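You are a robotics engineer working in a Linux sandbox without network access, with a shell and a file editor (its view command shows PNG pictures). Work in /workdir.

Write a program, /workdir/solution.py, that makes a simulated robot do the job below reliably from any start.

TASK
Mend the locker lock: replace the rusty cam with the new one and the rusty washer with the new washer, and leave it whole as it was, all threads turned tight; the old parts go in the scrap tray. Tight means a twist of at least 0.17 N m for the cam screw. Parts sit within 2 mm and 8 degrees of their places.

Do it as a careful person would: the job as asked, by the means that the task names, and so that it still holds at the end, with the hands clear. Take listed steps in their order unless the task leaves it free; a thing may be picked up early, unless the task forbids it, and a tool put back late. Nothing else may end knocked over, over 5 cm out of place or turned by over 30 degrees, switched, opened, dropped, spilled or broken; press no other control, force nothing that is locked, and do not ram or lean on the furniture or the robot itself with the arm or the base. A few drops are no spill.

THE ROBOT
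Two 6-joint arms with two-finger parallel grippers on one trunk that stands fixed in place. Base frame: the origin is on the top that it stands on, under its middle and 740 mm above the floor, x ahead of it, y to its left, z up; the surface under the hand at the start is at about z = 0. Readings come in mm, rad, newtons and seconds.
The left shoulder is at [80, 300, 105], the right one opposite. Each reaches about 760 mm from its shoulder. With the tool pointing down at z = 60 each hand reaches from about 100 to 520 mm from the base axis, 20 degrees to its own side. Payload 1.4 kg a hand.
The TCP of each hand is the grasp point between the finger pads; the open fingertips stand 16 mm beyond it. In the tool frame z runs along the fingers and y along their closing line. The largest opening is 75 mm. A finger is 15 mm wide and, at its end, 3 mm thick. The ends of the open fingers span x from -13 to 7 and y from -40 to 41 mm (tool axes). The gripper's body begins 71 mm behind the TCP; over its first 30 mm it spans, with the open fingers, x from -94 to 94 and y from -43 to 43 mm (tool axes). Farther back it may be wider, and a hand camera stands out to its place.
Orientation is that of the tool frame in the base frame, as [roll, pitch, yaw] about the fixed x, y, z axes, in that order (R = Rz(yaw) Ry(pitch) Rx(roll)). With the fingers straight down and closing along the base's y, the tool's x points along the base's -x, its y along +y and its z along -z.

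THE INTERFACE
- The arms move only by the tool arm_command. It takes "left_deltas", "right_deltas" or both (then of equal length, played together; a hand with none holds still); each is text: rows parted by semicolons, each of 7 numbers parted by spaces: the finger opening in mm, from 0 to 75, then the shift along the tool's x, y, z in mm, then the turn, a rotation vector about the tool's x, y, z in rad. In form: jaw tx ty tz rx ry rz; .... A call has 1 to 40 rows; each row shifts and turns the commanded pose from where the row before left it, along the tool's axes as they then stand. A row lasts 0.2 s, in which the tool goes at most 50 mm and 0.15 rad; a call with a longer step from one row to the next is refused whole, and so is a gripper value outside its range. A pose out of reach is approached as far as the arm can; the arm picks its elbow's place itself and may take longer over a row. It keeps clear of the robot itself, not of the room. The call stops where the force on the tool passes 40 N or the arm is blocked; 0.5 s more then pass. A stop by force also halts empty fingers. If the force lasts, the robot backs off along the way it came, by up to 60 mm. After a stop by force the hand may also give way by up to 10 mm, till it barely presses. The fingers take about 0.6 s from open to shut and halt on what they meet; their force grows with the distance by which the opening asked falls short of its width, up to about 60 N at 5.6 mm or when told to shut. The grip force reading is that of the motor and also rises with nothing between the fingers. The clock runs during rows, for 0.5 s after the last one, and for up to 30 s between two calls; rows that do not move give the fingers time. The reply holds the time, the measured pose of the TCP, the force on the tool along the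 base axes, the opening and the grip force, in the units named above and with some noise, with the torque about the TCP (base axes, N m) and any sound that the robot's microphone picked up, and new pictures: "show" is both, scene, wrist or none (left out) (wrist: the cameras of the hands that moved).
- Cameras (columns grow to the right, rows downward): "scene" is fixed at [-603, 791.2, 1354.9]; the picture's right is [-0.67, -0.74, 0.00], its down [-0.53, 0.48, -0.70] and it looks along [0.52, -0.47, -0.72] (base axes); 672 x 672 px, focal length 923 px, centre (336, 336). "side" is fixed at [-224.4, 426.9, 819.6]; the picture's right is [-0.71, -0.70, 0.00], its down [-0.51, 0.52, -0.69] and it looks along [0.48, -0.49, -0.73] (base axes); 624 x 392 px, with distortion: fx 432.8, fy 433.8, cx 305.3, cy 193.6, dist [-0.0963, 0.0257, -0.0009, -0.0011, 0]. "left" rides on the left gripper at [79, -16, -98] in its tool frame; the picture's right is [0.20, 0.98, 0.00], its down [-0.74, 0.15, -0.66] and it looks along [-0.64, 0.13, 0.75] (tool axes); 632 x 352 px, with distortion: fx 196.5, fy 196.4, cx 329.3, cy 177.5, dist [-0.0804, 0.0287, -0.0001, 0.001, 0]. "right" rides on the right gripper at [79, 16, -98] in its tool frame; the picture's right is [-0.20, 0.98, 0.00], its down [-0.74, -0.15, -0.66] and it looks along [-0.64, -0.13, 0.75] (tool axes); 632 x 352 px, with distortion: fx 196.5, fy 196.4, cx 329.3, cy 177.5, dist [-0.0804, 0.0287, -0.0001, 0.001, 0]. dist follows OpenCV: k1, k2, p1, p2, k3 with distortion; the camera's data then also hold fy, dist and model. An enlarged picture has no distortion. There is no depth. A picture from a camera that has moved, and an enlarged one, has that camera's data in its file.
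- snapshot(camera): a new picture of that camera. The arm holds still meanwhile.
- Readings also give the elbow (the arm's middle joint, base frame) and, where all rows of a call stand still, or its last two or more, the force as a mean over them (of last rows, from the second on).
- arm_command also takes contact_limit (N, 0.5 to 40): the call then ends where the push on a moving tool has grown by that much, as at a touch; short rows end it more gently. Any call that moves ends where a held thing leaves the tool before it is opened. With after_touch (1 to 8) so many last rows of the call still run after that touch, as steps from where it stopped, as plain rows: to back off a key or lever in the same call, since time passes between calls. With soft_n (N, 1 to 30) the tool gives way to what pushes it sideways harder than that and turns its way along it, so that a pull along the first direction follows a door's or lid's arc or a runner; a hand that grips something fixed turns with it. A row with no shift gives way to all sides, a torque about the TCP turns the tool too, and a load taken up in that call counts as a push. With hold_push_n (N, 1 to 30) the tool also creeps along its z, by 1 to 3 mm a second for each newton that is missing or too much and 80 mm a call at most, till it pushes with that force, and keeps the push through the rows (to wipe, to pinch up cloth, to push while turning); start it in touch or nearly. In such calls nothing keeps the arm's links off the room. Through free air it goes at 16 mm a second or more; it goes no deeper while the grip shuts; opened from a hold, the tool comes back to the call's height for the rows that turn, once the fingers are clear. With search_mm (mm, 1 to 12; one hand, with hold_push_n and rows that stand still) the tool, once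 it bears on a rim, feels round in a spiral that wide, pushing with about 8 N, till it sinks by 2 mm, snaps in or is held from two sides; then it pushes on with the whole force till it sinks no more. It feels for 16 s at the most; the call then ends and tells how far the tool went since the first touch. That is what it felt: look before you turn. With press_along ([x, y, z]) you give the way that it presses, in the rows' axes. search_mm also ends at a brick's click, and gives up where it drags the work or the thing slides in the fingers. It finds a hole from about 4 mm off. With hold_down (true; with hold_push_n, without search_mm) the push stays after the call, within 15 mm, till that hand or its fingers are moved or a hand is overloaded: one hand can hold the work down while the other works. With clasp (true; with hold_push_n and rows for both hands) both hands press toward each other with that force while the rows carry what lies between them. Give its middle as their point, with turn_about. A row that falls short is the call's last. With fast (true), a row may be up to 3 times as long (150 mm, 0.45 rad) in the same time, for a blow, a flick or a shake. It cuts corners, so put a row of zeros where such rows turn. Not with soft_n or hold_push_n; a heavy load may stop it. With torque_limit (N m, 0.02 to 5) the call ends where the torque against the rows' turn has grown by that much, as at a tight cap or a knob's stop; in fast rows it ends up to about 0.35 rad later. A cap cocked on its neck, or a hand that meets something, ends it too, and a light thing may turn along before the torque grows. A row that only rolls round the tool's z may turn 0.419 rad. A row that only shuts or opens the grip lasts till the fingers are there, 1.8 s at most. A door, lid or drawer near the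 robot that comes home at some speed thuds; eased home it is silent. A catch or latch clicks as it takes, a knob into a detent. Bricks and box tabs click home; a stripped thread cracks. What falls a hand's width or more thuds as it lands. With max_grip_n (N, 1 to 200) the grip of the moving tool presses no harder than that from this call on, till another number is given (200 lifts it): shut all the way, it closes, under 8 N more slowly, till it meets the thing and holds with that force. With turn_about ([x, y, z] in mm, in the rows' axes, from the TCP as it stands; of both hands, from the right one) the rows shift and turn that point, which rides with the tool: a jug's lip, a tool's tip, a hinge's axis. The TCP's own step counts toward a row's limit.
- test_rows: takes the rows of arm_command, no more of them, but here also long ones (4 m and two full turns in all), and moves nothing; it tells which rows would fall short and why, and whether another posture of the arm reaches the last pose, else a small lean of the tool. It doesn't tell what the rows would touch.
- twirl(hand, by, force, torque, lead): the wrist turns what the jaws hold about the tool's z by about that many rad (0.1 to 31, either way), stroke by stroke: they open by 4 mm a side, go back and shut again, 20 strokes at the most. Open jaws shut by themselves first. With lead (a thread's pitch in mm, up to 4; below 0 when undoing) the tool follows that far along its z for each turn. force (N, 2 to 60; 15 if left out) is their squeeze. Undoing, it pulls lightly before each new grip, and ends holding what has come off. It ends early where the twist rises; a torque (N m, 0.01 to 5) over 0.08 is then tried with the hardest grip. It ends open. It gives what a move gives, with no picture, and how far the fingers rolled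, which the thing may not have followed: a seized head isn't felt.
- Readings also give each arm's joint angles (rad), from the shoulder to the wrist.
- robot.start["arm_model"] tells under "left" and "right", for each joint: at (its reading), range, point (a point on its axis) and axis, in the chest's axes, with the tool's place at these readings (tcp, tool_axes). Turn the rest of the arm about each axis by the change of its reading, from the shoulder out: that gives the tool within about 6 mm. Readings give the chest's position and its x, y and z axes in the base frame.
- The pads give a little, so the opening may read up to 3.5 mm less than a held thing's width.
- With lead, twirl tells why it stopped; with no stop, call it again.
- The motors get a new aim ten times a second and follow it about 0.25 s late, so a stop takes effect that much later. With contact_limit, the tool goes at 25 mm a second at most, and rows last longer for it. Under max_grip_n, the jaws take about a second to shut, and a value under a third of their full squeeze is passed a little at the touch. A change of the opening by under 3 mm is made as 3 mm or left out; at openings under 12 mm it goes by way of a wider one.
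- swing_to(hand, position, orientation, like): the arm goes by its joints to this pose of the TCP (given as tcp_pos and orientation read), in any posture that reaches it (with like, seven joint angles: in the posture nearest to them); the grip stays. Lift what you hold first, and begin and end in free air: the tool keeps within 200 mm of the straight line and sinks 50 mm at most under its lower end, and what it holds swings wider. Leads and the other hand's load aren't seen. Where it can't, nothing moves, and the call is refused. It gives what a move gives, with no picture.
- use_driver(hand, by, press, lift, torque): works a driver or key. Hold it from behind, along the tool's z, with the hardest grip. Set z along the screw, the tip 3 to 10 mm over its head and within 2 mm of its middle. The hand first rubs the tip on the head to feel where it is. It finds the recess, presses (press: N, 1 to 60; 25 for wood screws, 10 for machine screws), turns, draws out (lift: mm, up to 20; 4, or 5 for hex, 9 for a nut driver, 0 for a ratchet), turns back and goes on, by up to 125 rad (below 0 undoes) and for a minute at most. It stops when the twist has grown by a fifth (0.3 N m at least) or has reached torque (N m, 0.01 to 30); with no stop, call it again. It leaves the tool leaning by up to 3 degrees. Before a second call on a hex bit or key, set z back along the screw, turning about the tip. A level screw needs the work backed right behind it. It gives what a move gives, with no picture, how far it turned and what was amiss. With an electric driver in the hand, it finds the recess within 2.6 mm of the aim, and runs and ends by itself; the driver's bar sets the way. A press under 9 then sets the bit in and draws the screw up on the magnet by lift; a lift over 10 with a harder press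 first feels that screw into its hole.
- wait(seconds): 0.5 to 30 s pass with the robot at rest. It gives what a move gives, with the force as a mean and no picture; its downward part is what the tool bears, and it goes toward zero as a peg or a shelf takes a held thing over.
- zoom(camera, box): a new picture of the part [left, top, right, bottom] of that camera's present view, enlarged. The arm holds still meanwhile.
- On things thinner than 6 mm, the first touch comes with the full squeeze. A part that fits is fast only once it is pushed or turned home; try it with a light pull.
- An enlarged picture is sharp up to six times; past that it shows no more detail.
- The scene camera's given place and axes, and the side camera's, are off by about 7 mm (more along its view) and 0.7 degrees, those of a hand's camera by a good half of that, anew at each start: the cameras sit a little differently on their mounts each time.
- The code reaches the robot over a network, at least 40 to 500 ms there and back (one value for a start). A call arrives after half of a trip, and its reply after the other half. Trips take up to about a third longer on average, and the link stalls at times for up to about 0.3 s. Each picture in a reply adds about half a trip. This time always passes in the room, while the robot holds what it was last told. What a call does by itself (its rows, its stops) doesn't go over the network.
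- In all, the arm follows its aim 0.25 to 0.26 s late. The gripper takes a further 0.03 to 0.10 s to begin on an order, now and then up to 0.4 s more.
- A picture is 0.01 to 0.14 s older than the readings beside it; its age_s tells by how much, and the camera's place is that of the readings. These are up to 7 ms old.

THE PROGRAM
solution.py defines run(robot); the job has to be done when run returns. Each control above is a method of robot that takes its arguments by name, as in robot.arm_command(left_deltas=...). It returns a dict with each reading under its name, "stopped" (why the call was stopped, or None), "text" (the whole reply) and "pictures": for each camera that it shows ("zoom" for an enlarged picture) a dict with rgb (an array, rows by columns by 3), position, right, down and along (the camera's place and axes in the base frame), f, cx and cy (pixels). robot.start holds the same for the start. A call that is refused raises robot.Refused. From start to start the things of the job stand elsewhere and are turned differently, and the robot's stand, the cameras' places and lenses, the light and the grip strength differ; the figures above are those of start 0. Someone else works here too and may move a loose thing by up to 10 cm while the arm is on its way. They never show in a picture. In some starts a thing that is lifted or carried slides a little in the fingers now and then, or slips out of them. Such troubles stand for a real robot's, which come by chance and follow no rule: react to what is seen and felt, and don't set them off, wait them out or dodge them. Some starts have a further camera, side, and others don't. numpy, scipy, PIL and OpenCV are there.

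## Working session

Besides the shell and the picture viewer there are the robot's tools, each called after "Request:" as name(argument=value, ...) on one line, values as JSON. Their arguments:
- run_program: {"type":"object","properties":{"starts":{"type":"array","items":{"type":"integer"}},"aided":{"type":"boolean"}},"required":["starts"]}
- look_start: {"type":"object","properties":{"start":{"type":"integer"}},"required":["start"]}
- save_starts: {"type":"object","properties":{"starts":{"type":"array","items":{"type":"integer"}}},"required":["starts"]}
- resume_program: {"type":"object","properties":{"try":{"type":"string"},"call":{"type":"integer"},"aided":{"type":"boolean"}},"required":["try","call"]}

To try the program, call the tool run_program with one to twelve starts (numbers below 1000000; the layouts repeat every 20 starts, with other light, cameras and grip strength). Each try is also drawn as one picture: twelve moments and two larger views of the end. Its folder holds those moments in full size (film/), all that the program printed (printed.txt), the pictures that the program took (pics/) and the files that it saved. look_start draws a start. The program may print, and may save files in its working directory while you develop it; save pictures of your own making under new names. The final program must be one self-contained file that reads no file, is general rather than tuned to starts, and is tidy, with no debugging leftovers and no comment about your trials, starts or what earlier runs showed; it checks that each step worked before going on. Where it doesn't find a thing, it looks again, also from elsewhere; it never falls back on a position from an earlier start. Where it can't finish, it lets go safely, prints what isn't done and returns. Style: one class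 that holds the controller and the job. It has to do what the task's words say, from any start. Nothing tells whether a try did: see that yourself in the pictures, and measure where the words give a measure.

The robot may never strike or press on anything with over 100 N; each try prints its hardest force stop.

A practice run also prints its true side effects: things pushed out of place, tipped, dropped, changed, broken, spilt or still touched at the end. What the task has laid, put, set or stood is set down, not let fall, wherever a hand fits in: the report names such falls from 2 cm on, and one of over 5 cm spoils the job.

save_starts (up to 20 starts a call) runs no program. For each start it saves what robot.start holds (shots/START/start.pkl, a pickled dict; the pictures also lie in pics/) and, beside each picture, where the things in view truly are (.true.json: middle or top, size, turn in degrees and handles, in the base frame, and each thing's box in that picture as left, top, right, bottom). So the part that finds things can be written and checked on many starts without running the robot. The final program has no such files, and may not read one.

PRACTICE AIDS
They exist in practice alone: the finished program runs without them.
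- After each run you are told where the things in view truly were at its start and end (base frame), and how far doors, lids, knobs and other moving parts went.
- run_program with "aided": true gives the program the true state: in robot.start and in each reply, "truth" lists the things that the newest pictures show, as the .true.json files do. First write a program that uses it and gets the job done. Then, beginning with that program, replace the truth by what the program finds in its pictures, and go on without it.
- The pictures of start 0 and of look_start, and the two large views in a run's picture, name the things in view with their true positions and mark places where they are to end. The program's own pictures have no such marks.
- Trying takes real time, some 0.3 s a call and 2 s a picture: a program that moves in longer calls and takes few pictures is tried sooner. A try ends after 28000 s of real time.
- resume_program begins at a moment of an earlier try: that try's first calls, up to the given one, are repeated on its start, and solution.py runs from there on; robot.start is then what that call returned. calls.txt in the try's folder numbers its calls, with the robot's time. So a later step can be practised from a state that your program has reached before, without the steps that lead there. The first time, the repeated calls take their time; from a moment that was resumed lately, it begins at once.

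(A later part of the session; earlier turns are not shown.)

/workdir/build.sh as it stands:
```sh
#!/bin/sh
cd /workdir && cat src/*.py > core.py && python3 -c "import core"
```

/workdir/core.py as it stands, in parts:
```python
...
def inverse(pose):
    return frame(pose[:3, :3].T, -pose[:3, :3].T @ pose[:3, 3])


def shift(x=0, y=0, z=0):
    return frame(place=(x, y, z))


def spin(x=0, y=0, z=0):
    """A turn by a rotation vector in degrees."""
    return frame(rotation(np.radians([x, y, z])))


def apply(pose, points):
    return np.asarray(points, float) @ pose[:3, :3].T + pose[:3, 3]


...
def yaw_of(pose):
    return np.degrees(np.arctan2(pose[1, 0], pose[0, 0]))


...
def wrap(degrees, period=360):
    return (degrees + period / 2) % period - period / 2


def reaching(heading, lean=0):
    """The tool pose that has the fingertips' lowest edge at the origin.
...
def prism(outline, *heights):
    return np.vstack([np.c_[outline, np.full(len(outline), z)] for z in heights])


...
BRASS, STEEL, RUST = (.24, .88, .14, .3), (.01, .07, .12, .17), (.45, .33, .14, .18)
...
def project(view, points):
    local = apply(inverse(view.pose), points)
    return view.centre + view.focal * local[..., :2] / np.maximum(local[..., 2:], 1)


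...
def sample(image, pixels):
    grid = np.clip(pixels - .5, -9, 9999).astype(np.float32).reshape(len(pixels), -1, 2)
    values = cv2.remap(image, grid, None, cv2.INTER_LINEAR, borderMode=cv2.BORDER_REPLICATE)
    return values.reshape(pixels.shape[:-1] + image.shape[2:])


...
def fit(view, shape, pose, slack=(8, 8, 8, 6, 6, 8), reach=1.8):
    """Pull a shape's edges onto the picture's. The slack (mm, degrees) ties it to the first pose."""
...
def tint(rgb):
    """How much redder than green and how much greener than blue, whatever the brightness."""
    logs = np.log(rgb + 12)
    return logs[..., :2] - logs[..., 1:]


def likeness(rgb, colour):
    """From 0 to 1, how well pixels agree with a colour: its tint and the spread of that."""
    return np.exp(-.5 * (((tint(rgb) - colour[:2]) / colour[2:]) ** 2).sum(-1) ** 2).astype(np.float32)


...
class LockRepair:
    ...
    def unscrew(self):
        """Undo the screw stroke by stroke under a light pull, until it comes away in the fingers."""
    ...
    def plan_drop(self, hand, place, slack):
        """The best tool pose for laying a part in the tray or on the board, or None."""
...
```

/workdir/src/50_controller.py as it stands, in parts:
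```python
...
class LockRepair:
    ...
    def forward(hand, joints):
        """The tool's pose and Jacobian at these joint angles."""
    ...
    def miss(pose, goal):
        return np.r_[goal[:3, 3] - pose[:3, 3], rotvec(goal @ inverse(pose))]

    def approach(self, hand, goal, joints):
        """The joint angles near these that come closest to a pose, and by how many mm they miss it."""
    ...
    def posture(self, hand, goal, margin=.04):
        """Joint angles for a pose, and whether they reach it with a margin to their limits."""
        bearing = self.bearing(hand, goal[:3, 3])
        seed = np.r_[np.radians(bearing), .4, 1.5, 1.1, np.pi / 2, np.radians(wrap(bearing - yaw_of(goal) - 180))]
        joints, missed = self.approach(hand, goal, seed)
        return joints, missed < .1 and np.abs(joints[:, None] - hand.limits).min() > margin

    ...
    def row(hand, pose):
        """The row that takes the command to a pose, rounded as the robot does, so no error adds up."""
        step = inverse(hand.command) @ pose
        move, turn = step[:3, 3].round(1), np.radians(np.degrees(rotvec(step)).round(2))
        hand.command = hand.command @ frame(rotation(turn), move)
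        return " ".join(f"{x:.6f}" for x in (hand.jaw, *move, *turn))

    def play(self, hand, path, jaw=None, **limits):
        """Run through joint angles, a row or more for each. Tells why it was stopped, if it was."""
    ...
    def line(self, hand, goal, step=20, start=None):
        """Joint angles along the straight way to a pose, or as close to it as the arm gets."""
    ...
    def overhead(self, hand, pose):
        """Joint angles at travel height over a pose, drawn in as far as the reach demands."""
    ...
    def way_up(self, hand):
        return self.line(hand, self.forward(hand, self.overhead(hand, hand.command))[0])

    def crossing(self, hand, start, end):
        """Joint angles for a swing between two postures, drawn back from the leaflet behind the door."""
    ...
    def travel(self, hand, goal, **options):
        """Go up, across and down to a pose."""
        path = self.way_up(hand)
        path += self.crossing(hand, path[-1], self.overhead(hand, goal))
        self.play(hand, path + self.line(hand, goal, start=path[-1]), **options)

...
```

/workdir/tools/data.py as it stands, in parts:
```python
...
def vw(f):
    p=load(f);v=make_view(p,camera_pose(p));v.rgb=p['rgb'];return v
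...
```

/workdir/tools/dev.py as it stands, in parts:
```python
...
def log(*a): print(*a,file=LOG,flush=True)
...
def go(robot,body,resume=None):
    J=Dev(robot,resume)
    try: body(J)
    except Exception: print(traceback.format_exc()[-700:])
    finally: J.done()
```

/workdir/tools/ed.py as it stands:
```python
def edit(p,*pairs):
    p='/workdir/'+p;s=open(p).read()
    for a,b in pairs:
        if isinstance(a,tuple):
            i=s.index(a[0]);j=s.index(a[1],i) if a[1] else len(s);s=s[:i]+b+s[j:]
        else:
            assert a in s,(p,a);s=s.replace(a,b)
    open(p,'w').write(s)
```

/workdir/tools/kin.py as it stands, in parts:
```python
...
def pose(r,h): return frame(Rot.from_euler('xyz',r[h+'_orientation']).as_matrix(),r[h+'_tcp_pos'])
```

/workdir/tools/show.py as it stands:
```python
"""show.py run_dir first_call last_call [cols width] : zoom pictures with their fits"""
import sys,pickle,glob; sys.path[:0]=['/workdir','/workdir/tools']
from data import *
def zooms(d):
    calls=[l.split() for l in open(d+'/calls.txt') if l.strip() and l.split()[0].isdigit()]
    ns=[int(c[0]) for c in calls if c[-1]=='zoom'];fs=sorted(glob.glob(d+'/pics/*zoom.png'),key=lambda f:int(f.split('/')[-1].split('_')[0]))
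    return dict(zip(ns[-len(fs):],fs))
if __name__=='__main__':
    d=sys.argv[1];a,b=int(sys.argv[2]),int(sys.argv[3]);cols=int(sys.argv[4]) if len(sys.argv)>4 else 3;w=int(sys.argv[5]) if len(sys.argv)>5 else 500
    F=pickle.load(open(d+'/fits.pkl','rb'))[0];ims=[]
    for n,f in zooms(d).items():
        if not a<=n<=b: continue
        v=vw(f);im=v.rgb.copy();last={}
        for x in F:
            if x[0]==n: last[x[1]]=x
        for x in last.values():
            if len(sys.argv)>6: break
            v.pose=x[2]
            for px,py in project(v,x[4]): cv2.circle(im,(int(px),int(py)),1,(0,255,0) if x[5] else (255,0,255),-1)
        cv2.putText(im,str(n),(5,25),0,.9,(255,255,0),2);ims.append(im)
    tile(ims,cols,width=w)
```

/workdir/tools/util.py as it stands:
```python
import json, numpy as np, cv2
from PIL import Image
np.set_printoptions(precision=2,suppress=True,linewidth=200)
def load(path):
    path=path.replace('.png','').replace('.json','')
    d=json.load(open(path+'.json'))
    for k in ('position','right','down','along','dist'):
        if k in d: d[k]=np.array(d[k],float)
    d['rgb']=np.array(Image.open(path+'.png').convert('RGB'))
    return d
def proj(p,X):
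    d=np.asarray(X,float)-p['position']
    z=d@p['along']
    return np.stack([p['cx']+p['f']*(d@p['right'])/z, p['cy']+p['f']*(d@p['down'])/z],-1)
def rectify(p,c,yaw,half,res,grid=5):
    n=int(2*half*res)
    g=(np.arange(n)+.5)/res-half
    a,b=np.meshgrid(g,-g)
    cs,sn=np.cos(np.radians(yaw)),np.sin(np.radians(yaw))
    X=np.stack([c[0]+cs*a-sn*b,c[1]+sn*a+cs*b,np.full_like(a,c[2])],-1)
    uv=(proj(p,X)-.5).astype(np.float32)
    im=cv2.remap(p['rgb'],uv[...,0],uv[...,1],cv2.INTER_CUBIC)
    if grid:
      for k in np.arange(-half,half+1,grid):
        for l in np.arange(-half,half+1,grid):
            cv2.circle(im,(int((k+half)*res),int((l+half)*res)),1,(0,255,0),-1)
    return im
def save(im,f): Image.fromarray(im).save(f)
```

```bash
cd /workdir && f() { grep -v "  plan\|trim True\|fit STACK OK\|fit SCREW OK\|screw height\|pinch_head.*True\|twist" runs/046_start$1/log.txt | awk -v a=$2 -v b=$3 '$1>=a && $1<=b' | cut -c1-150; }; f 20 0 330 | head -110
```

```text
3   fit ? OK 0.78 1.00 [205.67 181.93 145.05] yaw 169.8 [-0.2 -1.1]
3 calibrate ['left'] ->  w 60.1 74.9 t 4.5
5   fit TRAY OK 0.55 0.71 [265.51 271.29  30.  ] yaw -100.9 [0. 0.]
6   fit CAM OK 0.95 0.73 [176.47  65.39  17.94] yaw 64.9 [ 2.7 -1.5]
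7   fit BOARD OK 0.84 0.79 [188.7   32.74   4.14] yaw 64.8 [ 2.6 -1.5]
11   fit ? OK 0.79 1.00 [ 206.61 -181.62  135.53] yaw -169.7 [0.2 1.2]
11 calibrate ['right'] ->  w 60.1 60.1 t 18.0
32   fit WASHER OK 0.91 0.73 [196.73 136.83  -3.92] yaw 9.0 [1.3 1.5]
32 survey ['.', 'right'] ->  w 60.1 60.1 t 61.0
44 map_lock [] ->  w 60.1 50.0 t 82.6
44 MARK get_ready 82.6
141 MARK unscrew 326.2
144   fit ? OK 0.85 0.67 [302.47 -78.09  61.68] yaw 89.7 [ 1.6 -1.8]
146   fit ? OK 0.88 0.64 [302.55 -78.62  61.89] yaw 89.5 [ 2.1 -1.4]
148   fit ? OK 0.83 0.64 [303.31 -79.15  62.39] yaw 89.6 [ 2.1 -1.4]
152   fit ? OK 0.80 0.63 [301.96 -79.97  62.28] yaw 89.4 [ 2.  -1.4]
158 pick ['left', 'rusty cam'] -> True w 22.3 9.0 t 366.4
161   fit TRAY NO 0.47 0.13 [258.6  279.18  30.  ] yaw 82.8 [ 0. -0.]
163   fit TRAY NO 0.50 0.13 [226.88 277.94  30.  ] yaw 130.8 [ 0. -0.]
187   fit TRAY NO 0.68 0.22 [283.23 257.4   30.  ] yaw 174.1 [0. 0.]
190   fit TRAY NO 0.63 0.23 [270.94 270.52  30.  ] yaw -95.0 [ 0. -0.]
203   fit BOARD NO 0.39 0.56 [209.63  45.9   -8.76] yaw 65.0 [-0.3  3.2]
205   fit BOARD NO 0.38 0.56 [209.49  47.44  -7.58] yaw 64.7 [0.6 2.5]
207   fit BOARD NO 0.39 0.56 [266.74  52.97   5.55] yaw 10.8 [-3.3 -1.3]
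210   fit BOARD OK 0.91 0.70 [191.01  24.11   6.07] yaw 65.2 [ 2.8 -0.4]
210 survey ['.', 'left'] ->  w 22.3 9.0 t 456.3
210 find ['left', 'board'] ->  w 22.3 9.0 t 456.3
212   fit BOARD OK 0.58 0.56 [205.21  27.73  -3.23] yaw -114.6 [ 1.2 -2.5]
217 let_go ['left', 34] ->  w 33.8 9.0 t 469.6
217 lay_down ['left', 'board'] -> True w 33.8 9.0 t 469.6
223   fit BOARD NO 0.35 0.39 [220.28 -20.37  10.96] yaw 82.9 [-7.   0.4]
225   fit BOARD NO 0.30 0.41 [218.86 -10.77  -1.12] yaw 85.0 [-7.1  1.5]
230   fit BOARD OK 0.77 0.63 [195.71 -34.64   3.46] yaw 62.9 [2.5 0.6]
230 survey ['.', 'right'] ->  w 43.9 9.0 t 491.6
230 find ['right', 'board'] ->  w 43.9 9.0 t 491.6
233   fit BOARD OK 0.64 0.68 [192.04 -37.92   8.11] yaw 63.2 [1.2 2.2]
235   fit LOOSE_SCREW OK 0.72 0.30 [247.02 -76.8   75.58] yaw 81.9 [-1.7  0.3]
235   fit BLOCK OK 0.82 0.82 [221.39 -51.51  22.18] yaw 63.3 [1.5 1.2]
237   fit LOOSE_SCREW OK 0.70 0.30 [245.56 -74.45  68.81] yaw 81.9 [-1.2  0.5]
237   fit BLOCK OK 0.81 0.82 [221.82 -51.53  22.22] yaw 63.2 [1.4 1.2]
240   trim False 3 [-23.9  23.1 -33.6] -> [-41.75  58.61 -36.2 ] [-0.8 -2.1 15.9]
241   fit BLOCK OK 0.81 0.82 [222.82 -51.4   22.54] yaw 62.9 [1.7 1.4]
241   tip [-43.4 -58.1  39.3]
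242   trim False 1 [-42.4  59.7 -38.3] -> [-52.71  74.14 -43.29] [-1.4 -2.1 21.2]
243   fit BLOCK OK 0.80 0.82 [223.17 -50.47  21.99] yaw 62.9 [1.8 1.4]
243   tip [-49.1 -77.1  45.7]
244   trim False 1 [-52.   76.3 -43.8] -> [-61.46  91.94 -49.36] [-1.7 -2.5 26.5]
245   fit BLOCK OK 0.78 0.82 [223.23 -49.4   21.75] yaw 62.8 [2.  1.4]
245   tip [-52.6 -98.   52.1]
246   trim False 1 [-61.6  94.1 -50.1] -> [-70.73 112.71 -55.61] [-1.8 -2.9 32.2]
247   fit BLOCK OK 0.77 0.82 [223.1  -47.25  21.46] yaw 62.8 [2.2 1.2]
247   tip [ -54.6 -122.2   59. ]
248   trim False 1 [-71.  115.3 -56.7] -> [-81.61 134.14 -63.81] [-2.2 -2.9 37.8]
249   fit BLOCK OK 0.73 0.82 [223.52 -46.28  21.81] yaw 62.8 [2.3 1.2]
249   tip [ -51.3 -147.7   66.7]
250   trim False 1 [-81.4 135.8 -64.1] -> [-84.16 158.13 -66.9 ] [-1.7 -4.1 43.6]
251   fit BLOCK OK 0.72 0.82 [224.36 -45.18  22.1 ] yaw 62.8 [2.4 1.1]
251   tip [ -51.5 -170.7   69.9]
252   trim False 1 [-83.5 159.9 -67.4] -> [-84.44 183.11 -69.77] [-1.2 -5.5 49.5]
253   fit BLOCK OK 0.70 0.82 [224.85 -44.09  22.06] yaw 62.8 [2.5 1.2]
253   tip [ -48.9 -194.9   72.4]
254   trim False 1 [-84.4 184.9 -70.3] -> [-84.18 207.94 -74.97] [-1.  -6.6 55.5]
255   fit BLOCK OK 0.67 0.82 [225.64 -42.66  22.34] yaw 62.9 [2.7 1. ]
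255   tip [ -42.7 -219.1   77.3]
256   trim False 1 [-83.6 209.8 -75. ] -> [-78.53 234.68 -80.18] [-0.1 -8.4 61.6]
257   fit BLOCK OK 0.64 0.82 [226.41 -41.13  22.04] yaw 62.9 [2.8 0.9]
257   tip [ -35.7 -243.8   82.9]
258   trim False 1 [-78.8 236.4 -80.7] -> [-78.38 241.63 -81.19] [ 0.  -8.4 62.9]
259   fit BLOCK OK 0.65 0.82 [226.54 -39.91  22.16] yaw 62.8 [2.9 0.7]
259   tip [ -33.  -249.9   84.5]
260   trim False 1 [-78.4 242.9 -81.2] -> [-77.71 242.13 -80.97] [ 0.1 -8.6 63. ]
261   fit BLOCK OK 0.63 0.82 [226.47 -40.62  22.51] yaw 62.7 [2.9 0.8]
261   tip [ -32.4 -248.6   83.6]
262   trim False 1 [-78.1 241.5 -80.7] -> [-73.37 238.63 -78.3 ] [-0.  -9.9 63.2]
263   fit BLOCK OK 0.66 0.82 [225.8  -40.29  21.72] yaw 62.8 [3.  0.7]
263   tip [ -34.9 -244.5   82.1]
264   trim False 1 [-74.3 239.1 -78.8] -> [-66.14 235.15 -74.72] [  0.6 -11.9  63.7]
265   fit BLOCK OK 0.64 0.82 [224.67 -40.63  21.83] yaw 63.2 [3.2 0.9]
265   tip [ -37.8 -238.3   76.8]
266   trim False 1 [-67.  235.  -75.5] -> [-56.68 228.91 -70.34] [  1.1 -14.1  64.1]
267   fit BLOCK OK 0.68 0.82 [224.27 -41.17  21.23] yaw 63.2 [3.1 1.2]
267   tip [ -43.4 -228.4   71.3]
268   trim False 1 [-57.3 228.3 -70.3] -> [-42.24 216.49 -62.02] [  2.  -18.1  64.4]
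269   fit BLOCK OK 0.73 0.82 [225.55 -44.82  21.15] yaw 63.2 [3.4 1.6]
269   tip [ -53.4 -207.6   61.6]
270   trim False 1 [-41.3 213.2 -62.2] -> [-25.51 201.33 -55.87] [  3.  -21.8  64.8]
271   fit BLOCK OK 0.75 0.82 [224.91 -45.27  19.9 ] yaw 63.3 [3.5 1.7]
271   tip [ -63.1 -190.3   55.8]
272   trim False 1 [-26.8 201.3 -57. ] -> [-14.39 188.26 -53.75] [  3.5 -25.1  65.1]
273   fit BLOCK OK 0.75 0.82 [223.7  -46.49  19.86] yaw 63.5 [3.7 1.9]
273   tip [ -68.9 -172.6   52.1]
274   trim False 1 [-15.7 187.6 -53.8] -> [ -3.21 173.92 -51.19] [  4.2 -28.4  65.4]
275   fit BLOCK OK 0.77 0.82 [223.54 -47.8   19.45] yaw 63.6 [3.7 2.2]
275   tip [ -75.3 -153.6   49. ]
276   trim False 1 [ -3.6 173.1 -51.6] -> [ 10.22 159.93 -49.96] [  5.  -31.8  65.5]
277   fit BLOCK OK 0.78 0.82 [223.1  -48.38  18.58] yaw 63.7 [3.7 2.4]
277   tip [ -83.6 -135.    47.7]
278   trim False 1 [  9.4 159.9 -50.7] -> [ 22.86 147.64 -50.19] [  5.8 -35.1  65.5]
279   fit BLOCK OK 0.79 0.82 [222.54 -49.34  18.47] yaw 63.9 [3.8 2.6]
279   tip [ -91.5 -116.7   46.8]
280   trim False 1 [ 21.6 147.3 -50.2] -> [ 36.38 134.95 -50.83] [  6.7 -38.4  65.8]
281   fit BLOCK OK 0.80 0.82 [221.47 -50.18  18.35] yaw 64.3 [3.9 2.8]
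281   tip [-99.7 -97.8  47. ]
282   trim False 1 [ 34.8 134.6 -51. ] -> [ 48.83 122.63 -52.4 ] [  7.4 -41.6  65.9]
283   fit BLOCK OK 0.86 0.72 [221.65 -51.05  17.59] yaw 64.5 [4.  3.1]
283   tip [-108.3  -78.4   48.6]
284   trim False 1 [ 48.6 122.1 -53. ] -> [ 62.15 110.25 -56.2 ] [  8.1 -44.5  66.1]
285   fit BLOCK OK 0.86 0.37 [220.72 -51.77  17.18] yaw 64.6 [3.8 3.1]
285   tip [-115.1  -59.8   52.5]
286   trim False 1 [ 60.8 110.1 -56.5] -> [ 74.1   97.71 -60.  ] [  8.9 -48.   66.2]
```

```bash
cd /workdir && sed -n '159,164p;226,241p' runs/046_start20/calls.txt | cut -c1-200; grep -n "STOP\|UNF\|SOUND" runs/046_start*/log.txt | cut -c1-220; python3 tools/show.py runs/046_start20 159 166 3 420
```

```text
159 372.7 s arm_command
160 374.1 s arm_command
161 374.4 s zoom
162 375.7 s arm_command
163 376.0 s zoom
164 376.6 s zoom
226 486.0 s zoom
227 487.7 s arm_command
228 491.6 s arm_command
229 491.9 s zoom
230 492.5 s zoom
231 494.3 s arm_command
232 498.5 s arm_command
233 498.9 s zoom
234 503.8 s arm_command
235 504.1 s zoom
236 509.5 s arm_command
237 509.8 s zoom
238 512.1 s arm_command
239 513.5 s arm_command
240 514.9 s arm_command
241 515.3 s zoom
runs/046_start20/log.txt:118:UNFINISHED not found: tray ['scrap', 'f', 'lay_down', 'f', 'find', 'f', 'survey']
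runs/046_start20/log.txt:394:419 STOP stopped in row 8 (right hand): the arm was blocked (hand on the other arm); the commanded pose is now the meas
runs/046_start20/log.txt:395:444 STOP stopped in row 15 (left hand): the force on the tool passed its limit at 56 N (the readings are from after the
runs/046_start20/log.txt:396:UNFINISHED not found: board ['f', 'park_screw', 'go_to_block', 'f', 'find', 'f', 'survey']
runs/046_start26/log.txt:344:434 STOP stopped in row 17 (right hand): the torque grew by the amount asked; the commanded pose is now the measured on
runs/046_start26/log.txt:352:442 STOP stopped in row 23 (right hand): the torque grew by the amount asked; the commanded pose is now the measured on
runs/046_start27/log.txt:296:308 STOP stopped in row 3 (right hand): the arm was blocked (arm near the robot's body); the commanded pose is now the 
runs/046_start27/log.txt:380:UNFINISHED the new washer can't be picked up ['run', 'go', '<lambda>', 'run', 'f', 'fit_new', 'fetch']
runs/046_start33/log.txt:185:248 STOP stopped in row 8 (right hand): the arm was blocked (arm near the robot's body); the commanded pose is now the 
runs/046_start33/log.txt:206:287 STOP stopped in row 16 (right hand): the force on the tool passed its limit at 45 N (the readings are from after th
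runs/046_start33/log.txt:273:UNFINISHED not found: new washer ['f', 'fit_new', 'fetch', 'f', 'find', 'f', 'survey']
```

View /workdir/pics/a.png

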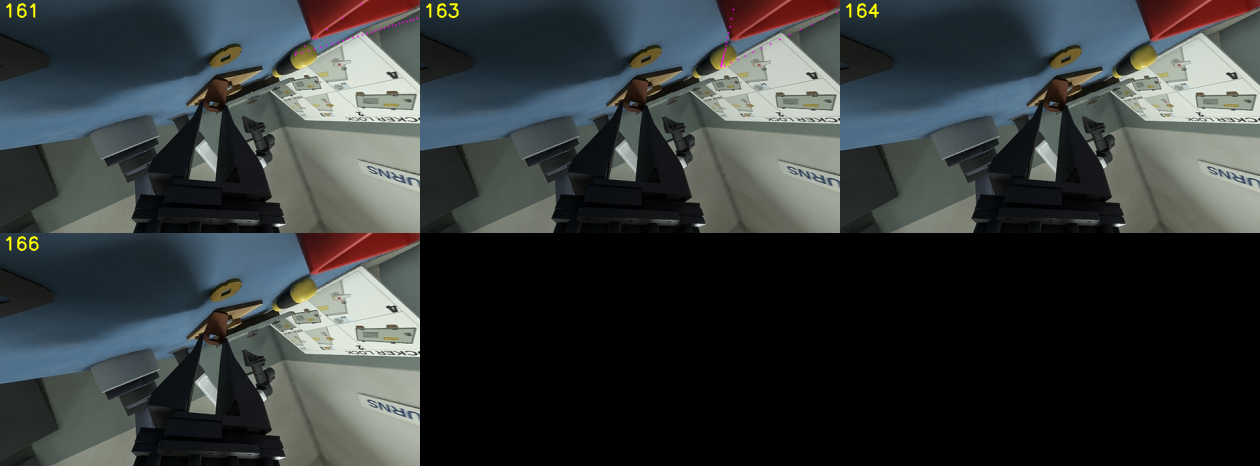

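```bash
cd /workdir && head -3 runs/046_start20/calls.txt; ls runs/046_start20; grep "^15[3-9]\|^16[01]" runs/046_start20/log.txt | cut -c1-150; cat > /tmp/t10.py <<'E'
import sys,time; sys.path[:0]=['/workdir','/workdir/tools']
from data import *; from show import zooms
np.set_printoptions(precision=2,suppress=True,linewidth=200)
d='/workdir/runs/046_start20';J=LockRepair.__new__(LockRepair);J.__dict__.update(pickle.load(open(d+'/unscrew.pkl','rb')));h=J.left;Z=zooms(d)
print(h.limits.T)
P={n:vw(Z[n]).pose@inverse(h.stated_mount) for n in (152,161,163,166)}
for n,p in P.items(): print(n,p[:3,3],p[:3,2],yaw_of(p),J.posture(h,p))
h.command=h.pose=shift(z=23)@P[152];h.aim=h.joints=J.posture(h,h.pose)[0]
J.robot=Record(test_rows=lambda **k:{'text':''})
plan=J.plan_drop(h,'tray',15);g=shift(z=60)@plan.pose;print(g[:3,3],g[:3,2],yaw_of(g))
path=J.way_up(h);print(len(path));path+=J.crossing(h,path[-1],J.overhead(h,g));print(len(path));path+=J.line(h,g,start=path[-1])
for q in path: print(q,J.forward(h,q)[0][:3,3])
E
python3 /tmp/t10.py
```

```text
1 3.2 s arm_command
2 4.5 s wait
3 4.9 s zoom
calls.txt
film
film.png
fits.pkl
get_ready.pkl
log.txt
pics
printed.txt
solution.py
unscrew.pkl
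156   trim True 4 [-1.3  0.3 -7.1] -> [0.24 0.11 0.18] [-0.8 -0.5  0.2]
158 pick ['left', 'rusty cam'] -> True w 22.3 9.0 t 366.4
161   fit TRAY NO 0.47 0.13 [258.6  279.18  30.  ] yaw 82.8 [ 0. -0.]
[[-2.58 -1.53  0.04 -1.53  0.04 -2.06]
 [ 3.02  2.06  3.05  1.53  3.1   2.06]]
152 [303.87 -80.4   84.2 ] [-0.04 -0.23 -0.97] 90.2170406215862 (array([ 0.99,  0.73,  0.97,  1.27,  1.41, -0.56]), np.True_)
161 [159.87 147.23  39.74] [ 0.32 -0.7  -0.63] 61.87961924642345 (array([-2.58, -0.45,  3.05,  1.53,  2.09,  2.06]), np.False_)
163 [160.11 148.42  38.87] [ 0.32 -0.7  -0.64] 62.2477409707302 (array([-2.58, -0.45,  3.05,  1.53,  2.08,  2.06]), np.False_)
166 [160.15 148.53  38.57] [ 0.32 -0.7  -0.64] 62.296861366111855 (array([-2.58, -0.45,  3.05,  1.53,  2.08,  2.06]), np.False_)
[271.44 294.82  80.  ] [ 0. -0. -1.] 178.5397460028745
2
11
[ 0.99  0.74  0.82  1.41  1.41 -0.56] [301.18 -76.19 118.6 ]
[ 0.99  0.73  0.79  1.45  1.41 -0.56] [298.48 -71.98 130.  ]
[ 0.89  0.64  0.91  1.44  1.43 -0.5 ] [323.72 -26.86 137.07]
[ 0.78  0.55  1.03  1.43  1.45 -0.44] [341.18  20.03 142.57]
[ 0.67  0.46  1.15  1.41  1.46 -0.38] [350.84  67.35 146.4 ]
[ 0.56  0.38  1.27  1.4   1.48 -0.31] [352.92 113.79 148.46]
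[ 0.46  0.29  1.39  1.39  1.5  -0.25] [347.87 158.13 148.67]
[ 0.35  0.2   1.51  1.38  1.52 -0.19] [336.32 199.27 146.97]
[ 0.24  0.11  1.63  1.36  1.54 -0.13] [319.08 236.25 143.31]
[ 0.13  0.02  1.75  1.35  1.55 -0.06] [297.1  268.29 137.66]
[ 0.03 -0.06  1.87  1.34  1.57  0.  ] [271.44 294.82 130.  ]
[ 0.03 -0.06  1.93  1.27  1.57  0.  ] [271.44 294.82 113.33]
[ 0.03 -0.06  1.99  1.2   1.57  0.  ] [271.44 294.82  96.67]
[ 0.03 -0.05  2.05  1.14  1.57  0.  ] [271.44 294.82  80.  ]
```

```bash
cd /workdir && python3 -c "
import pickle,numpy as np
s=pickle.load(open('shots/0/start.pkl','rb'))
for h in ('left','right'): print(np.round(s['arm_model'][h]['axis'],2).tolist(),s['arm_model'][h]['range'])
"; f() { grep -v "trim True\|fit STACK OK\|fit SCREW OK\|screw height\|pinch_head.*True\|twist\|  tip \|fit BLOCK OK\|trim False 1 " runs/046_start$1/log.txt | awk -v a=$2 -v b=$3 '$1>=a && $1<=b' | cut -c1-150; }; f 27 195 360 | grep -v "plan left\|plan right rusty"| head -70; sed -n '300,310p' runs/046_start27/calls.txt | tr '\n' ';'
```

```text
[[0.0, 0.0, -1.0], [0.01, 1.0, 0.0], [0.0, 0.0, 0.0], [0.01, 1.0, 0.0], [0.01, 1.0, 0.0], [1.0, -0.01, -0.0], [0.0, 0.02, 1.0]] [[-2.58309, 3.01942], [-1.53589, 2.05949], [0.0, 0.0], [0.03491, 3.05433], [-1.53589, 1.53589], [0.03491, 3.10669], [-2.05949, 2.05949]]
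[[0.0, 0.0, 1.0], [-0.01, 1.0, 0.0], [0.0, 0.0, 0.0], [-0.01, 1.0, 0.0], [-0.01, 1.0, 0.0], [-1.0, -0.01, 0.0], [-0.01, 0.02, -1.0]] [[-2.58309, 3.01942], [-1.53589, 2.05949], [0.0, 0.0], [0.03491, 3.05433], [-1.53589, 1.53589], [0.03491, 3.10669], [-2.05949, 2.05949]]
195   fit ? OK 0.83 0.76 [293.58 -93.32  61.98] yaw 97.0 [1.1 0.9]
197   fit ? OK 0.72 0.77 [294.14 -92.3   62.54] yaw 97.3 [0.8 0.8]
202   fit ? OK 0.74 0.76 [293.65 -92.53  62.75] yaw 97.4 [0.7 0.8]
214   trim False 12 [ 0.4  1.4 -7.9] -> [-0.45 -0.33  0.99] [-1.  -0.6  0.1]
216 pick ['left', 'rusty washer'] -> True w 30.3 8.9 t 482.7
218   fit TRAY OK 0.69 0.51 [324.11 323.37  30.  ] yaw 30.4 [-0. -0.]
223 let_go ['left', 42] ->  w 42.2 8.9 t 501.3
223 lay_down ['left', 'tray'] -> True w 42.2 8.9 t 501.3
225   fit TRAY OK 0.74 0.57 [316.53 313.46  30.  ] yaw -59.9 [-0. -0.]
225 find ['left', 'tray'] ->  w 42.2 8.9 t 503.0
225 in_tray ['rusty washer'] -> True w 42.2 8.9 t 503.0
225 MARK scrap_rusty_washer 503.0
225   plan right new washer (15,) cost 99.7 h105 l30 open 46
227   fit BOARD OK 0.93 0.55 [162.14  35.32   6.93] yaw 82.5 [-0.4 -0.3]
229   fit LOOSE_SCREW OK 0.74 0.33 [192.81  27.17  46.53] yaw 50.9 [-0.1  0.3]
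231   fit LOOSE_SCREW OK 0.75 0.33 [193.24  27.48  38.93] yaw 50.9 [-0.5  0.5]
298 lower_screw ['.', '.', np.float64(50.89)] -> True w 42.2 8.9 t 600.0
302 let_go ['right', 24] ->  w 42.2 24.1 t 607.3
302 MARK park_screw 607.3
302   plan right new washer (15,) cost 108.9 h105 l30 open 39
302   plan right new washer (15,) cost 108.9 h105 l30 open 39
304   fit WASHER OK 0.92 0.72 [ 90.97 -10.73  10.14] yaw 41.7 [-17.3   1.6]
305   fit BOARD OK 0.71 0.66 [160.29  40.5   10.69] yaw 82.8 [-1.  -2.4]
305   plan right new washer (5,) cost 114.3 h150 l30 open 46
307   fit WASHER OK 0.87 0.72 [ 91.57 -10.67   9.43] yaw 129.1 [-16.9   1.6]
308 STOP stopped in row 3 (right hand): the arm was blocked (arm near the robot's body); the commanded pose is now the 
309   fit WASHER OK 0.86 0.72 [ 91.5  -11.79   9.91] yaw 41.8 [-16.9   1.7]
321   trim False 12 [ -4.1   2.2 -24.8] -> [ -2.89   2.57 -25.62] [0.4 1.3 0.2]
322   fit WASHER OK 0.86 0.72 [ 91.33 -11.47   9.87] yaw 41.8 [-17.    1.7]
334   trim False 12 [ -2.1   1.5 -32.1] -> [ -1.12   2.36 -32.83] [0.3 1.4 0.2]
338 let_go ['right', 46] ->  w 42.2 45.9 t 669.9
338 pick ['right', 'new washer'] -> False w 42.2 45.9 t 669.9
340   fit WASHER OK 0.86 0.72 [ 91.75 -12.06  10.21] yaw 42.0 [-17.    1.8]
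340 find ['right', 'new washer'] ->  w 42.2 45.9 t 671.1
340   plan right new washer (15,) cost 91.5 h150 l30 open 46
340   plan right new washer (15,) cost 91.5 h150 l30 open 46
342   fit WASHER OK 0.86 0.72 [ 92.03 -10.39   9.27] yaw 41.7 [-16.8   1.5]
343   fit BOARD OK 0.77 0.29 [160.04  43.73   5.8 ] yaw 83.8 [0.9 1.7]
343   plan right new washer (5,) cost 92.9 h150 l30 open 46
345   fit WASHER OK 0.86 0.72 [ 90.95 -11.12   9.68] yaw 41.9 [-17.    1.6]
357   trim False 12 [ -2.7  -0.5 -24.1] -> [ -2.06   0.02 -24.87] [-0.9  0.2  0.7]
358   fit WASHER OK 0.86 0.72 [ 91.04 -11.24   9.55] yaw 41.8 [-17.    1.5]
300 603.9 s arm_command;301 605.2 s arm_command;302 607.3 s arm_command;303 626.7 s arm_command;304 627.1 s zoom;305 627.9 s zoom;306 633.6 s arm_command;307 634.0 s zoom;308 635.8 s arm_command;309 636.5 s zoom;310 638.1 s arm_command;
```

```bash
cd /workdir && f() { grep -v "trim True\|fit STACK OK\|fit SCREW OK\|screw height\|pinch_head.*True\|twist\|  tip \|fit BLOCK OK\|trim False 1 " runs/046_start$1/log.txt | awk -v a=$2 -v b=$3 '$1>=a && $1<=b' | cut -c1-150; }; f 33 215 300 | grep -v "plan left\|plan right rusty"| head -40; sed -n '228,250p' runs/046_start33/calls.txt | tr '\n' ';'
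```

```text
217   plan right new washer (15,) cost 17.9 h15 l0 open 39
219   fit WASHER OK 0.89 0.66 [ 166.56 -254.79    1.48] yaw 66.4 [ 2.8 -1.4]
220   fit BOARD OK 0.76 0.50 [ 176.12 -157.13    6.9 ] yaw 54.2 [ 3.6 -0.3]
221   plan right new washer (5,) cost 34.8 h15 l10 open 39
223   fit WASHER OK 0.93 0.66 [ 165.42 -256.1     1.86] yaw 66.3 [ 3.2 -1. ]
235   trim False 12 [  5.6   5.5 -37. ] -> [ 38.98 -13.45 -67.31] [ 45.9 -15.8  -2. ]
236   fit WASHER NO 0.94 0.45 [ 163.63 -260.65    7.96] yaw 65.1 [4.4 0.7]
236 pick ['right', 'new washer'] -> False w 60.0 39.5 t 422.8
238   fit WASHER NO 0.95 0.46 [ 163.28 -261.01    8.39] yaw 154.7 [4.8 0.3]
238   fit WASHER NO 0.46 0.17 [ 171.01 -230.17   -3.86] yaw 89.7 [-14.4   9.8]
245   fit WASHER OK 0.92 0.70 [ 167.9  -259.84    9.9 ] yaw 64.7 [4.3 0.8]
245 survey ['.', 'right'] ->  w 60.0 39.1 t 430.3
245 find ['right', 'new washer'] ->  w 60.0 39.1 t 430.3
246   plan right new washer (15,) cost 28.5 h60 l10 open 39
247   plan right new washer (15,) cost 28.5 h60 l10 open 39
248 STOP stopped in row 8 (right hand): the arm was blocked (arm near the robot's body); the commanded pose is now the 
250   fit WASHER NO 0.86 0.62 [ 166.2  -261.73    8.33] yaw 64.8 [4.6 0.8]
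250   fit WASHER NO 0.87 0.61 [ 166.2  -261.77    8.1 ] yaw 64.9 [4.3 1.3]
250 pick ['right', 'new washer'] -> False w 60.0 60.4 t 445.9
252   fit WASHER NO 0.94 0.55 [ 165.56 -262.13    7.7 ] yaw 65.1 [4.8 0.6]
252   fit WASHER NO 0.94 0.54 [ 165.56 -262.14    7.67] yaw 65.1 [4.3 0.3]
263   fit WASHER NO 0.33 0.73 [342.49  17.75 -13.77] yaw 111.0 [-7.2 -1.8]
263   fit WASHER NO 0.34 0.70 [337.27  21.58  -5.28] yaw 115.1 [-30.8   2.1]
264   fit WASHER NO 0.31 0.72 [309.71  40.62  28.93] yaw 13.0 [-9.1 -0.9]
264   fit WASHER NO 0.42 0.71 [303.21  48.87  40.63] yaw 72.2 [-32.7 -11.7]
267   fit WASHER NO 0.39 0.71 [319.44  42.11  11.69] yaw 119.4 [-13.   -1.3]
267   fit WASHER NO 0.40 0.68 [317.41  45.22  17.5 ] yaw 107.6 [-13.4  -3.7]
270   fit WASHER NO 0.32 0.72 [329.4   20.64  -1.35] yaw 86.7 [-8.5 -1.2]
270   fit WASHER NO 0.39 0.71 [320.81  29.24  15.6 ] yaw 127.1 [-26.6  -3.3]
278   fit WASHER OK 0.93 0.71 [ 164.07 -257.04    6.74] yaw 64.3 [4.8 0.3]
278 survey ['.', 'right'] ->  w 60.0 59.7 t 483.5
278 find ['right', 'new washer'] ->  w 60.0 59.7 t 483.5
282   plan right new washer (15,) cost 33.3 h300 l15 open 39
286   plan right new washer (15,) cost 33.3 h300 l15 open 39
287 STOP stopped in row 16 (right hand): the force on the tool passed its limit at 45 N (the readings are from after th
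289   fit WASHER NO 0.38 0.08 [ 206.27 -256.12   14.47] yaw 101.8 [4.8 0.4]
289   fit WASHER NO 0.36 0.11 [ 205.69 -256.8     0.8 ] yaw 100.5 [13.3 -5.9]
289 pick ['right', 'new washer'] -> False w 60.0 57.4 t 497.5
291   fit WASHER NO 0.99 0.50 [ 162.18 -257.92    7.74] yaw 65.8 [ 4.  -0.7]
291   fit WASHER NO 0.98 0.50 [ 162.18 -257.92    7.77] yaw 65.7 [ 3.3 -0.7]
228 414.0 s arm_command;229 415.3 s arm_command;230 416.5 s arm_command;231 417.7 s arm_command;232 418.9 s arm_command;233 420.2 s arm_command;234 421.4 s arm_command;235 422.8 s arm_command;236 422.9 s zoom;237 423.9 s arm_command;238 424.0 s zoom;239 424.9 s zoom;240 426.8 s arm_command;241 427.6 s arm_command;242 427.6 s zoom;243 430.3 s arm_command;244 430.4 s zoom;245 431.5 s zoom;246 441.6 s test_rows;247 442.7 s test_rows;248 445.1 s arm_command;249 445.9 s swing_to;250 446.0 s zoom;
```

```bash
cd /workdir && python3 - <<'E'
import sys;sys.path.insert(0,'tools')
from ed import edit
edit('src/50_controller.py',
 ('''        seed = np.r_[np.radians(bearing), .4, 1.5, 1.1, np.pi / 2, np.radians(wrap(bearing - yaw_of(goal) - 180))]
        joints, missed = self.approach(hand, goal, seed)
''','''        base, roll = np.radians([bearing, wrap(yaw_of(goal) + 180 - bearing)]) * np.sign(hand.axes[[0, 5], 2])
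        joints, missed = self.approach(hand, goal, np.array([base, .4, 1.5, 1.1, np.pi / 2, roll]))
'''))
E
./build.sh; cat > solution.py <<'E'
import sys; sys.path.insert(0,'/workdir/tools')
from dev import *
import re
def body(J):
    T={t['name']:t for t in J.robot.start['truth']};w=T['new washer'];c=np.array(w['centre'])+(0,0,1.5);out=[]
    part=shift(*c)@(spin(y=-17) if w['tilt']>5 else np.eye(4))
    for h in J.hands:
        if np.linalg.norm(c[:2]-h.points[0,:2])>480: continue
        h.jaw=40
        for lean in (-20,-10,0,10,20,30,40):
            o=''
            for hd in range(-180,180,15):
                g=part@shift(z=-2.5)@reaching(hd,lean);q,ok=J.posture(h,g)
                if not ok: continue
                probe=Record(command=h.command,jaw=40);up=J.overhead(h,g)
                way=[*np.linspace(h.aim,up,6)[1:],q]
                R=J.robot.test_rows(**{h.name+'_deltas':';'.join(J.row(probe,J.forward(h,x)[0]) for x in way)});t=R['text'];out.append((h.name,lean,hd,t))
                m=re.findall(r'short by ([\d.]+)',t);o+=f' {hd}:'+('ok' if 'every row' in t else m[-1][:-2] if m else '?')
            print(h.name[0],lean,o)
    pickle.dump(out,open('rows.pkl','wb'))
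    if w['tilt']<5:
        h=J.right;J.travel(h,shift(*c)@shift(z=60)@reaching(80));log(J.robot.last['text'])
        J.play(h,J.line(h,shift(*c)@shift(z=20)@reaching(25)));log(J.robot.last['text']);log(J.miss(h.pose,h.command))
        J.play(h,[h.aim]);log(J.robot.last['text']);log(J.miss(h.pose,h.command))
        J.play(h,J.line(h,shift(*c)@shift(100,0,60)@reaching(25)));log(J.robot.last['text']);log(J.miss(h.pose,h.command))
def run(robot): go(robot,body)
E
```

```text
(no output)
```

Request:
run_program(starts=[27,33], aided=true)

```text
start 27: the program ran to its end; ended at 84 s after 213 calls; force stops 0; side effects: none; picture: runs/047_start27/film.png
truly, at the start (base frame, mm): new washer middle [89.0, -18.0, 6.0], turned 128.0 degrees; new cam middle [141.0, 71.0, 18.0], turned -99.0 degrees; cam screw middle [300.0, -90.0, 57.0], turned -90.0 degrees; rusty cam middle [300.0, -79.0, 58.0], turned -90.0 degrees; rusty washer middle [300.0, -90.0, 55.0], turned -90.0 degrees; scrap tray top [304.0, 294.0, 4.0], turned -64.0 degrees; red scrap tray middle [304.0, 294.0, 15.0], turned -64.0 degrees; leaflet middle [575.0, -173.0, 133.0], turned -84.0 degrees; cross screwdriver middle [349.0, 16.0, 15.0], turned -98.0 degrees; spares board middle [160.0, 33.0, 10.0], turned -99.0 degrees
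truly, at the end (base frame, mm): new washer middle [89.0, -18.0, 6.0], turned 128.0 degrees; new cam middle [141.0, 71.0, 18.0], turned -99.0 degrees; cam screw middle [300.0, -90.0, 57.0], turned -90.0 degrees; rusty cam middle [300.0, -79.0, 58.0], turned -90.0 degrees; rusty washer middle [300.0, -90.0, 55.0], turned -90.0 degrees; scrap tray top [304.0, 294.0, 4.0], turned -64.0 degrees; red scrap tray middle [304.0, 294.0, 15.0], turned -64.0 degrees; leaflet middle [575.0, -173.0, 133.0], turned -84.0 degrees; cross screwdriver middle [349.0, 16.0, 15.0], turned -98.0 degrees; spares board middle [160.0, 33.0, 10.0], turned -99.0 degrees
l -20  -180:58 -165:61 -150:54 -135:39 -120:24 -105:8 -90:91 -75:77 -60:64 -45:40 -30:61 -15:25 0:ok 15:ok 30:ok 150:51 165:54
l -10  -180:43 -165:49 -150:28 -135:26 -120:21 -105:6 -90:93 -75:85 -60:63 -45:48 -30:108 -15:108 0:ok 15:ok 30:ok 150:36 165:37
l 0  -180:27 -165:39 -150:26 -135:5 -120:78 -105:64 -90:63 -75:49 -60:25 -45:80 -30:23 -15:27 0:ok 15:ok 150:23 165:21
l 10  -180:9 -165:25 -150:25 -135:5 -120:77 -105:64 -90:71 -75:68 -60:31 -45:28 -30:38 -15:44 0:ok 15:ok 150:10 165:4
l 20  -180:81 -165:3 -150:16 -135:5 -120:76 -105:63 -90:73 -75:89 -60:57 -45:24 -30:48 -15:60 0:23 165:66
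l 30  -180:18 -165:57 -150:99 -135:3 -120:75 -105:63 -90:71 -75:103 -60:93 -45:66 -30:47 -15:74 0:67 165:83
l 40  -180:ok -165:3 -150:31 -135:76 -120:74 -105:62 -90:70 -75:99 -60:6 -45:10 -30:23 -15:86 165:ok
r -20  -180:49 -165:49 -150:52 -30:ok -15:22 0:42 15:42 30:15 45:45 60:58 75:68 90:96 105:14 120:30 135:40 150:31 165:56
r -10  -180:35 -165:35 -150:40 -30:6 -15:78 0:4 15:108 30:ok 45:36 60:58 75:66 90:91 105:9 120:18 135:26 150:45 165:41
r 0  -180:20 -165:21 -150:32 -15:6 0:24 15:20 30:12 45:39 60:61 75:73 90:72 105:98 120:10 135:25 150:37 165:25
r 10  -180:4 -165:14 -150:23 -15:20 0:42 15:36 30:24 45:54 60:75 75:72 90:71 105:97 120:10 135:24 150:22 165:7
r 20  -180:63 -165:108 0:56 15:50 30:51 45:77 60:86 75:70 90:71 105:95 120:9 135:15 150:89 165:76
r 30  -180:5 -165:86 0:15 15:63 30:107 45:106 60:84 75:66 90:70 105:94 120:105 135:72 150:19 165:6
r 40  -180:ok 15:77 30:24 45:13 60:84 75:61 90:67 105:77 120:24 135:ok 150:ok 165:ok

start 33: the program ran to its end; ended at 23 s after 116 calls; force stops 0; side effects: none; picture: runs/047_start33/film.png
truly, at the start (base frame, mm): new washer middle [170.0, -255.0, 2.0], turned 65.0 degrees; new cam middle [184.0, -113.0, 18.0], turned -127.0 degrees; cam screw middle [300.0, -190.0, 57.0], turned -90.0 degrees; rusty cam middle [300.0, -179.0, 58.0], turned -90.0 degrees; rusty washer middle [300.0, -190.0, 55.0], turned -90.0 degrees; scrap tray top [174.0, 87.0, 4.0], turned -71.0 degrees; leaflet middle [569.0, -174.0, 133.0], turned -89.0 degrees; spares board middle [183.0, -156.0, 10.0], turned -127.0 degrees; cross screwdriver middle [323.0, -44.0, 15.0], turned -86.0 degrees; red scrap tray middle [174.0, 87.0, 15.0], turned -71.0 degrees
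truly, at the end (base frame, mm): new washer middle [170.0, -255.0, 2.0], turned 65.0 degrees; new cam middle [184.0, -113.0, 18.0], turned -127.0 degrees; cam screw middle [300.0, -190.0, 57.0], turned -90.0 degrees; rusty cam middle [300.0, -179.0, 58.0], turned -90.0 degrees; rusty washer middle [300.0, -190.0, 55.0], turned -90.0 degrees; scrap tray top [174.0, 87.0, 4.0], turned -71.0 degrees; spares board middle [183.0, -156.0, 10.0], turned -127.0 degrees; cross screwdriver middle [323.0, -44.0, 15.0], turned -86.0 degrees; red scrap tray middle [174.0, 87.0, 15.0], turned -71.0 degrees; leaflet middle [569.0, -174.0, 133.0], turned -89.0 degrees
r -20  -180:35 -135:35 -120:40 -105:51 -90:49 -75:46 -60:43 -45:37 -30:31 -15:22 0:13 15:ok 30:14 45:16 60:23 75:30 90:35 105:37 120:39 135:40 150:40 165:31
r -10  -120:37 -105:41 -90:44 -75:45 -60:41 -45:36 -30:30 -15:22 0:12 15:98 30:15 45:15 60:23 75:30 90:35 105:36 120:38 135:36 150:33 165:30
r 0  -105:39 -90:42 -75:43 -60:70 -45:60 -30:ok -15:ok 0:7 15:57 30:75 45:68 60:55 75:ok 90:54 105:60 120:39 135:37 150:35
r 10  -90:41 -75:40 -60:76 -45:73 -30:44 -15:ok 0:31 15:78 30:91 45:84 60:63 75:51 90:67 105:37 120:40 135:39
r 20  -75:35 -60:32 -45:79 -30:65 -15:ok 0:46 15:95 30:108 45:99 60:65 75:68 90:75 105:34 120:38
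r 30  -60:21 -45:14 -30:78 -15:54 0:66 15:111 30:12 45:113 60:68 75:79 90:18 105:26
r 40  -45:8 -30:115 -15:83 0:84 15:9 30:26 45:14 60:86 75:112 90:4
```

```bash
cd /workdir && grep -v "^left_\|^chest\|elbow\|joint\|torque\|grasp\|width" runs/047_start33/log.txt | cut -c1-300; python3 -c "
import pickle,re
for s in (27,33):
    R=pickle.load(open(f'runs/047_start{s}/rows.pkl','rb'))
    from collections import Counter
    for k,v in Counter(re.sub(r'[\d]+\.[\d]+','#',r[3]) for r in R).most_common(5): print(v,k[:260])
"
```

```text
time_s: 19.4
right_tcp_pos: [165.6, -254.2, 80.6]
right_orientation: [3.112, -0.016, -1.763]
right_wrist_force: [1.6, 1.6, 1.3]
time_s: 20.6
right_tcp_pos: [171.2, -252.7, 69.6]
right_orientation: [3.135, 0.009, -2.03]
right_wrist_force: [-0.4, 0.3, 1.2]
right hand out of reach, approached as far as the arm can: row 3 (row 3: the arm would meet the robot's body; short by 4.0 mm and 0.087 rad)
[  0.06  -1.67 -30.09  -0.01   0.    -0.68]
time_s: 21.4
right_tcp_pos: [171.0, -252.4, 69.5]
right_orientation: [3.136, 0.009, -2.04]
right_wrist_force: [0.0, -0.4, 1.0]
right_mean force: [-0.04, 0.09, 1.66]
[  0.26  -1.97 -29.99  -0.01   0.    -0.67]
time_s: 23.2
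right_tcp_pos: [253.1, -193.7, 105.6]
right_orientation: [3.141, 0.022, -2.052]
right_wrist_force: [-2.3, -1.3, -1.5]
[ 18.15 -60.72 -26.09  -0.02   0.02  -0.65]
33 left hand would fall short: row 5, 6 (row 5: the arm would meet the robot's body; short by # mm and # rad; no clear posture reaches the last pose from here)
32 right hand would fall short: row 5, 6 (row 5: the arm would meet the robot's body; short by # mm and # rad; no clear posture reaches the last pose from here)
30 right hand would fall short: row 6 (row 6: the arm would meet the robot's body; short by # mm and # rad; no clear posture reaches the last pose from here)
25 left hand would fall short: row 6 (row 6: the arm would meet the robot's body; short by # mm and # rad; no clear posture reaches the last pose from here)
18 every row is in reach
21 right hand would fall short: row 5, 6 (row 5: the arm would meet the robot's body; short by # mm and # rad; no clear posture reaches the last pose from here; it does with the tool turned by [-#, #, #] rad about the base axes)
17 right hand would fall short: row 6 (row 6: the arm would meet the robot's body; short by # mm and # rad; no clear posture reaches the last pose from here; it does with the tool turned by [-#, #, #] rad about the base axes)
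15 right hand would fall short: row 6 (row 6: the arm would meet the robot's body; short by # mm and # rad; no clear posture reaches the last pose from here; it does with the tool turned by [-#, #, -#] rad about the base axes)
12 right hand would fall short: row 5, 6 (row 5: the arm would meet the robot's body; short by # mm and # rad; no clear posture reaches the last pose from here; it does with the tool turned by [-#, #, -#] rad about the base axes)
11 right hand would fall short: row 5, 6 (row 5: the arm would meet the robot's body; short by # mm and # rad; another posture of the arm reaches the last pose)
```

```bash
cd /workdir && cat > /tmp/t11.py <<'E'
import sys,time; sys.path[:0]=['/workdir','/workdir/tools']
from data import *; from show import zooms
np.set_printoptions(precision=2,suppress=True,linewidth=200)
rows=[]
for d in sorted(glob.glob('/workdir/runs/04[26]_start*')):
    Z=zooms(d)
    for n,name,cam,pose,pts,ok in {(x[0],x[1]):x for x in pickle.load(open(d+'/fits.pkl','rb'))[0] if x[1] in('WASHER','CAM')}.values():
        if n not in Z: continue
        v=vw(Z[n]);v.pose=cam;S=getattr(core,name);f=fit(v,S,pose,reach=.5)
        if f.score<.7: continue
        px=project(v,apply(pose,prism(S.face,0)));rgb=sample(v.image,px)
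        rows.append((name,d[-6:],n,np.median(rgb,0),np.median(tint(rgb),0),[likeness(rgb,c).mean() for c in (BRASS,RUST,STEEL)]))
for r in rows:
    if max(r[5])<.7: print(r[0],r[1],r[2],r[3].round(),r[4],np.array(r[5]))
print(len(rows))
E
python3 /tmp/t11.py
```

```text
WASHER tart26 240 [243. 211.  95.] [0.13 0.73] [0.57 0.   0.2 ]
WASHER tart33 291 [243. 238. 177.] [0.02 0.29] [0.   0.   0.39]
WASHER tart33 305 [238. 195.  85.] [0.19 0.76] [0.65 0.   0.  ]
WASHER tart33 318 [250. 203.  84.] [0.2 0.8] [0.55 0.   0.07]
WASHER tart33 336 [229. 181.  73.] [0.   0.44] [0.46 0.   0.37]
WASHER tart33 341 [254. 249. 151.] [0.02 0.47] [0.34 0.   0.32]
162
```

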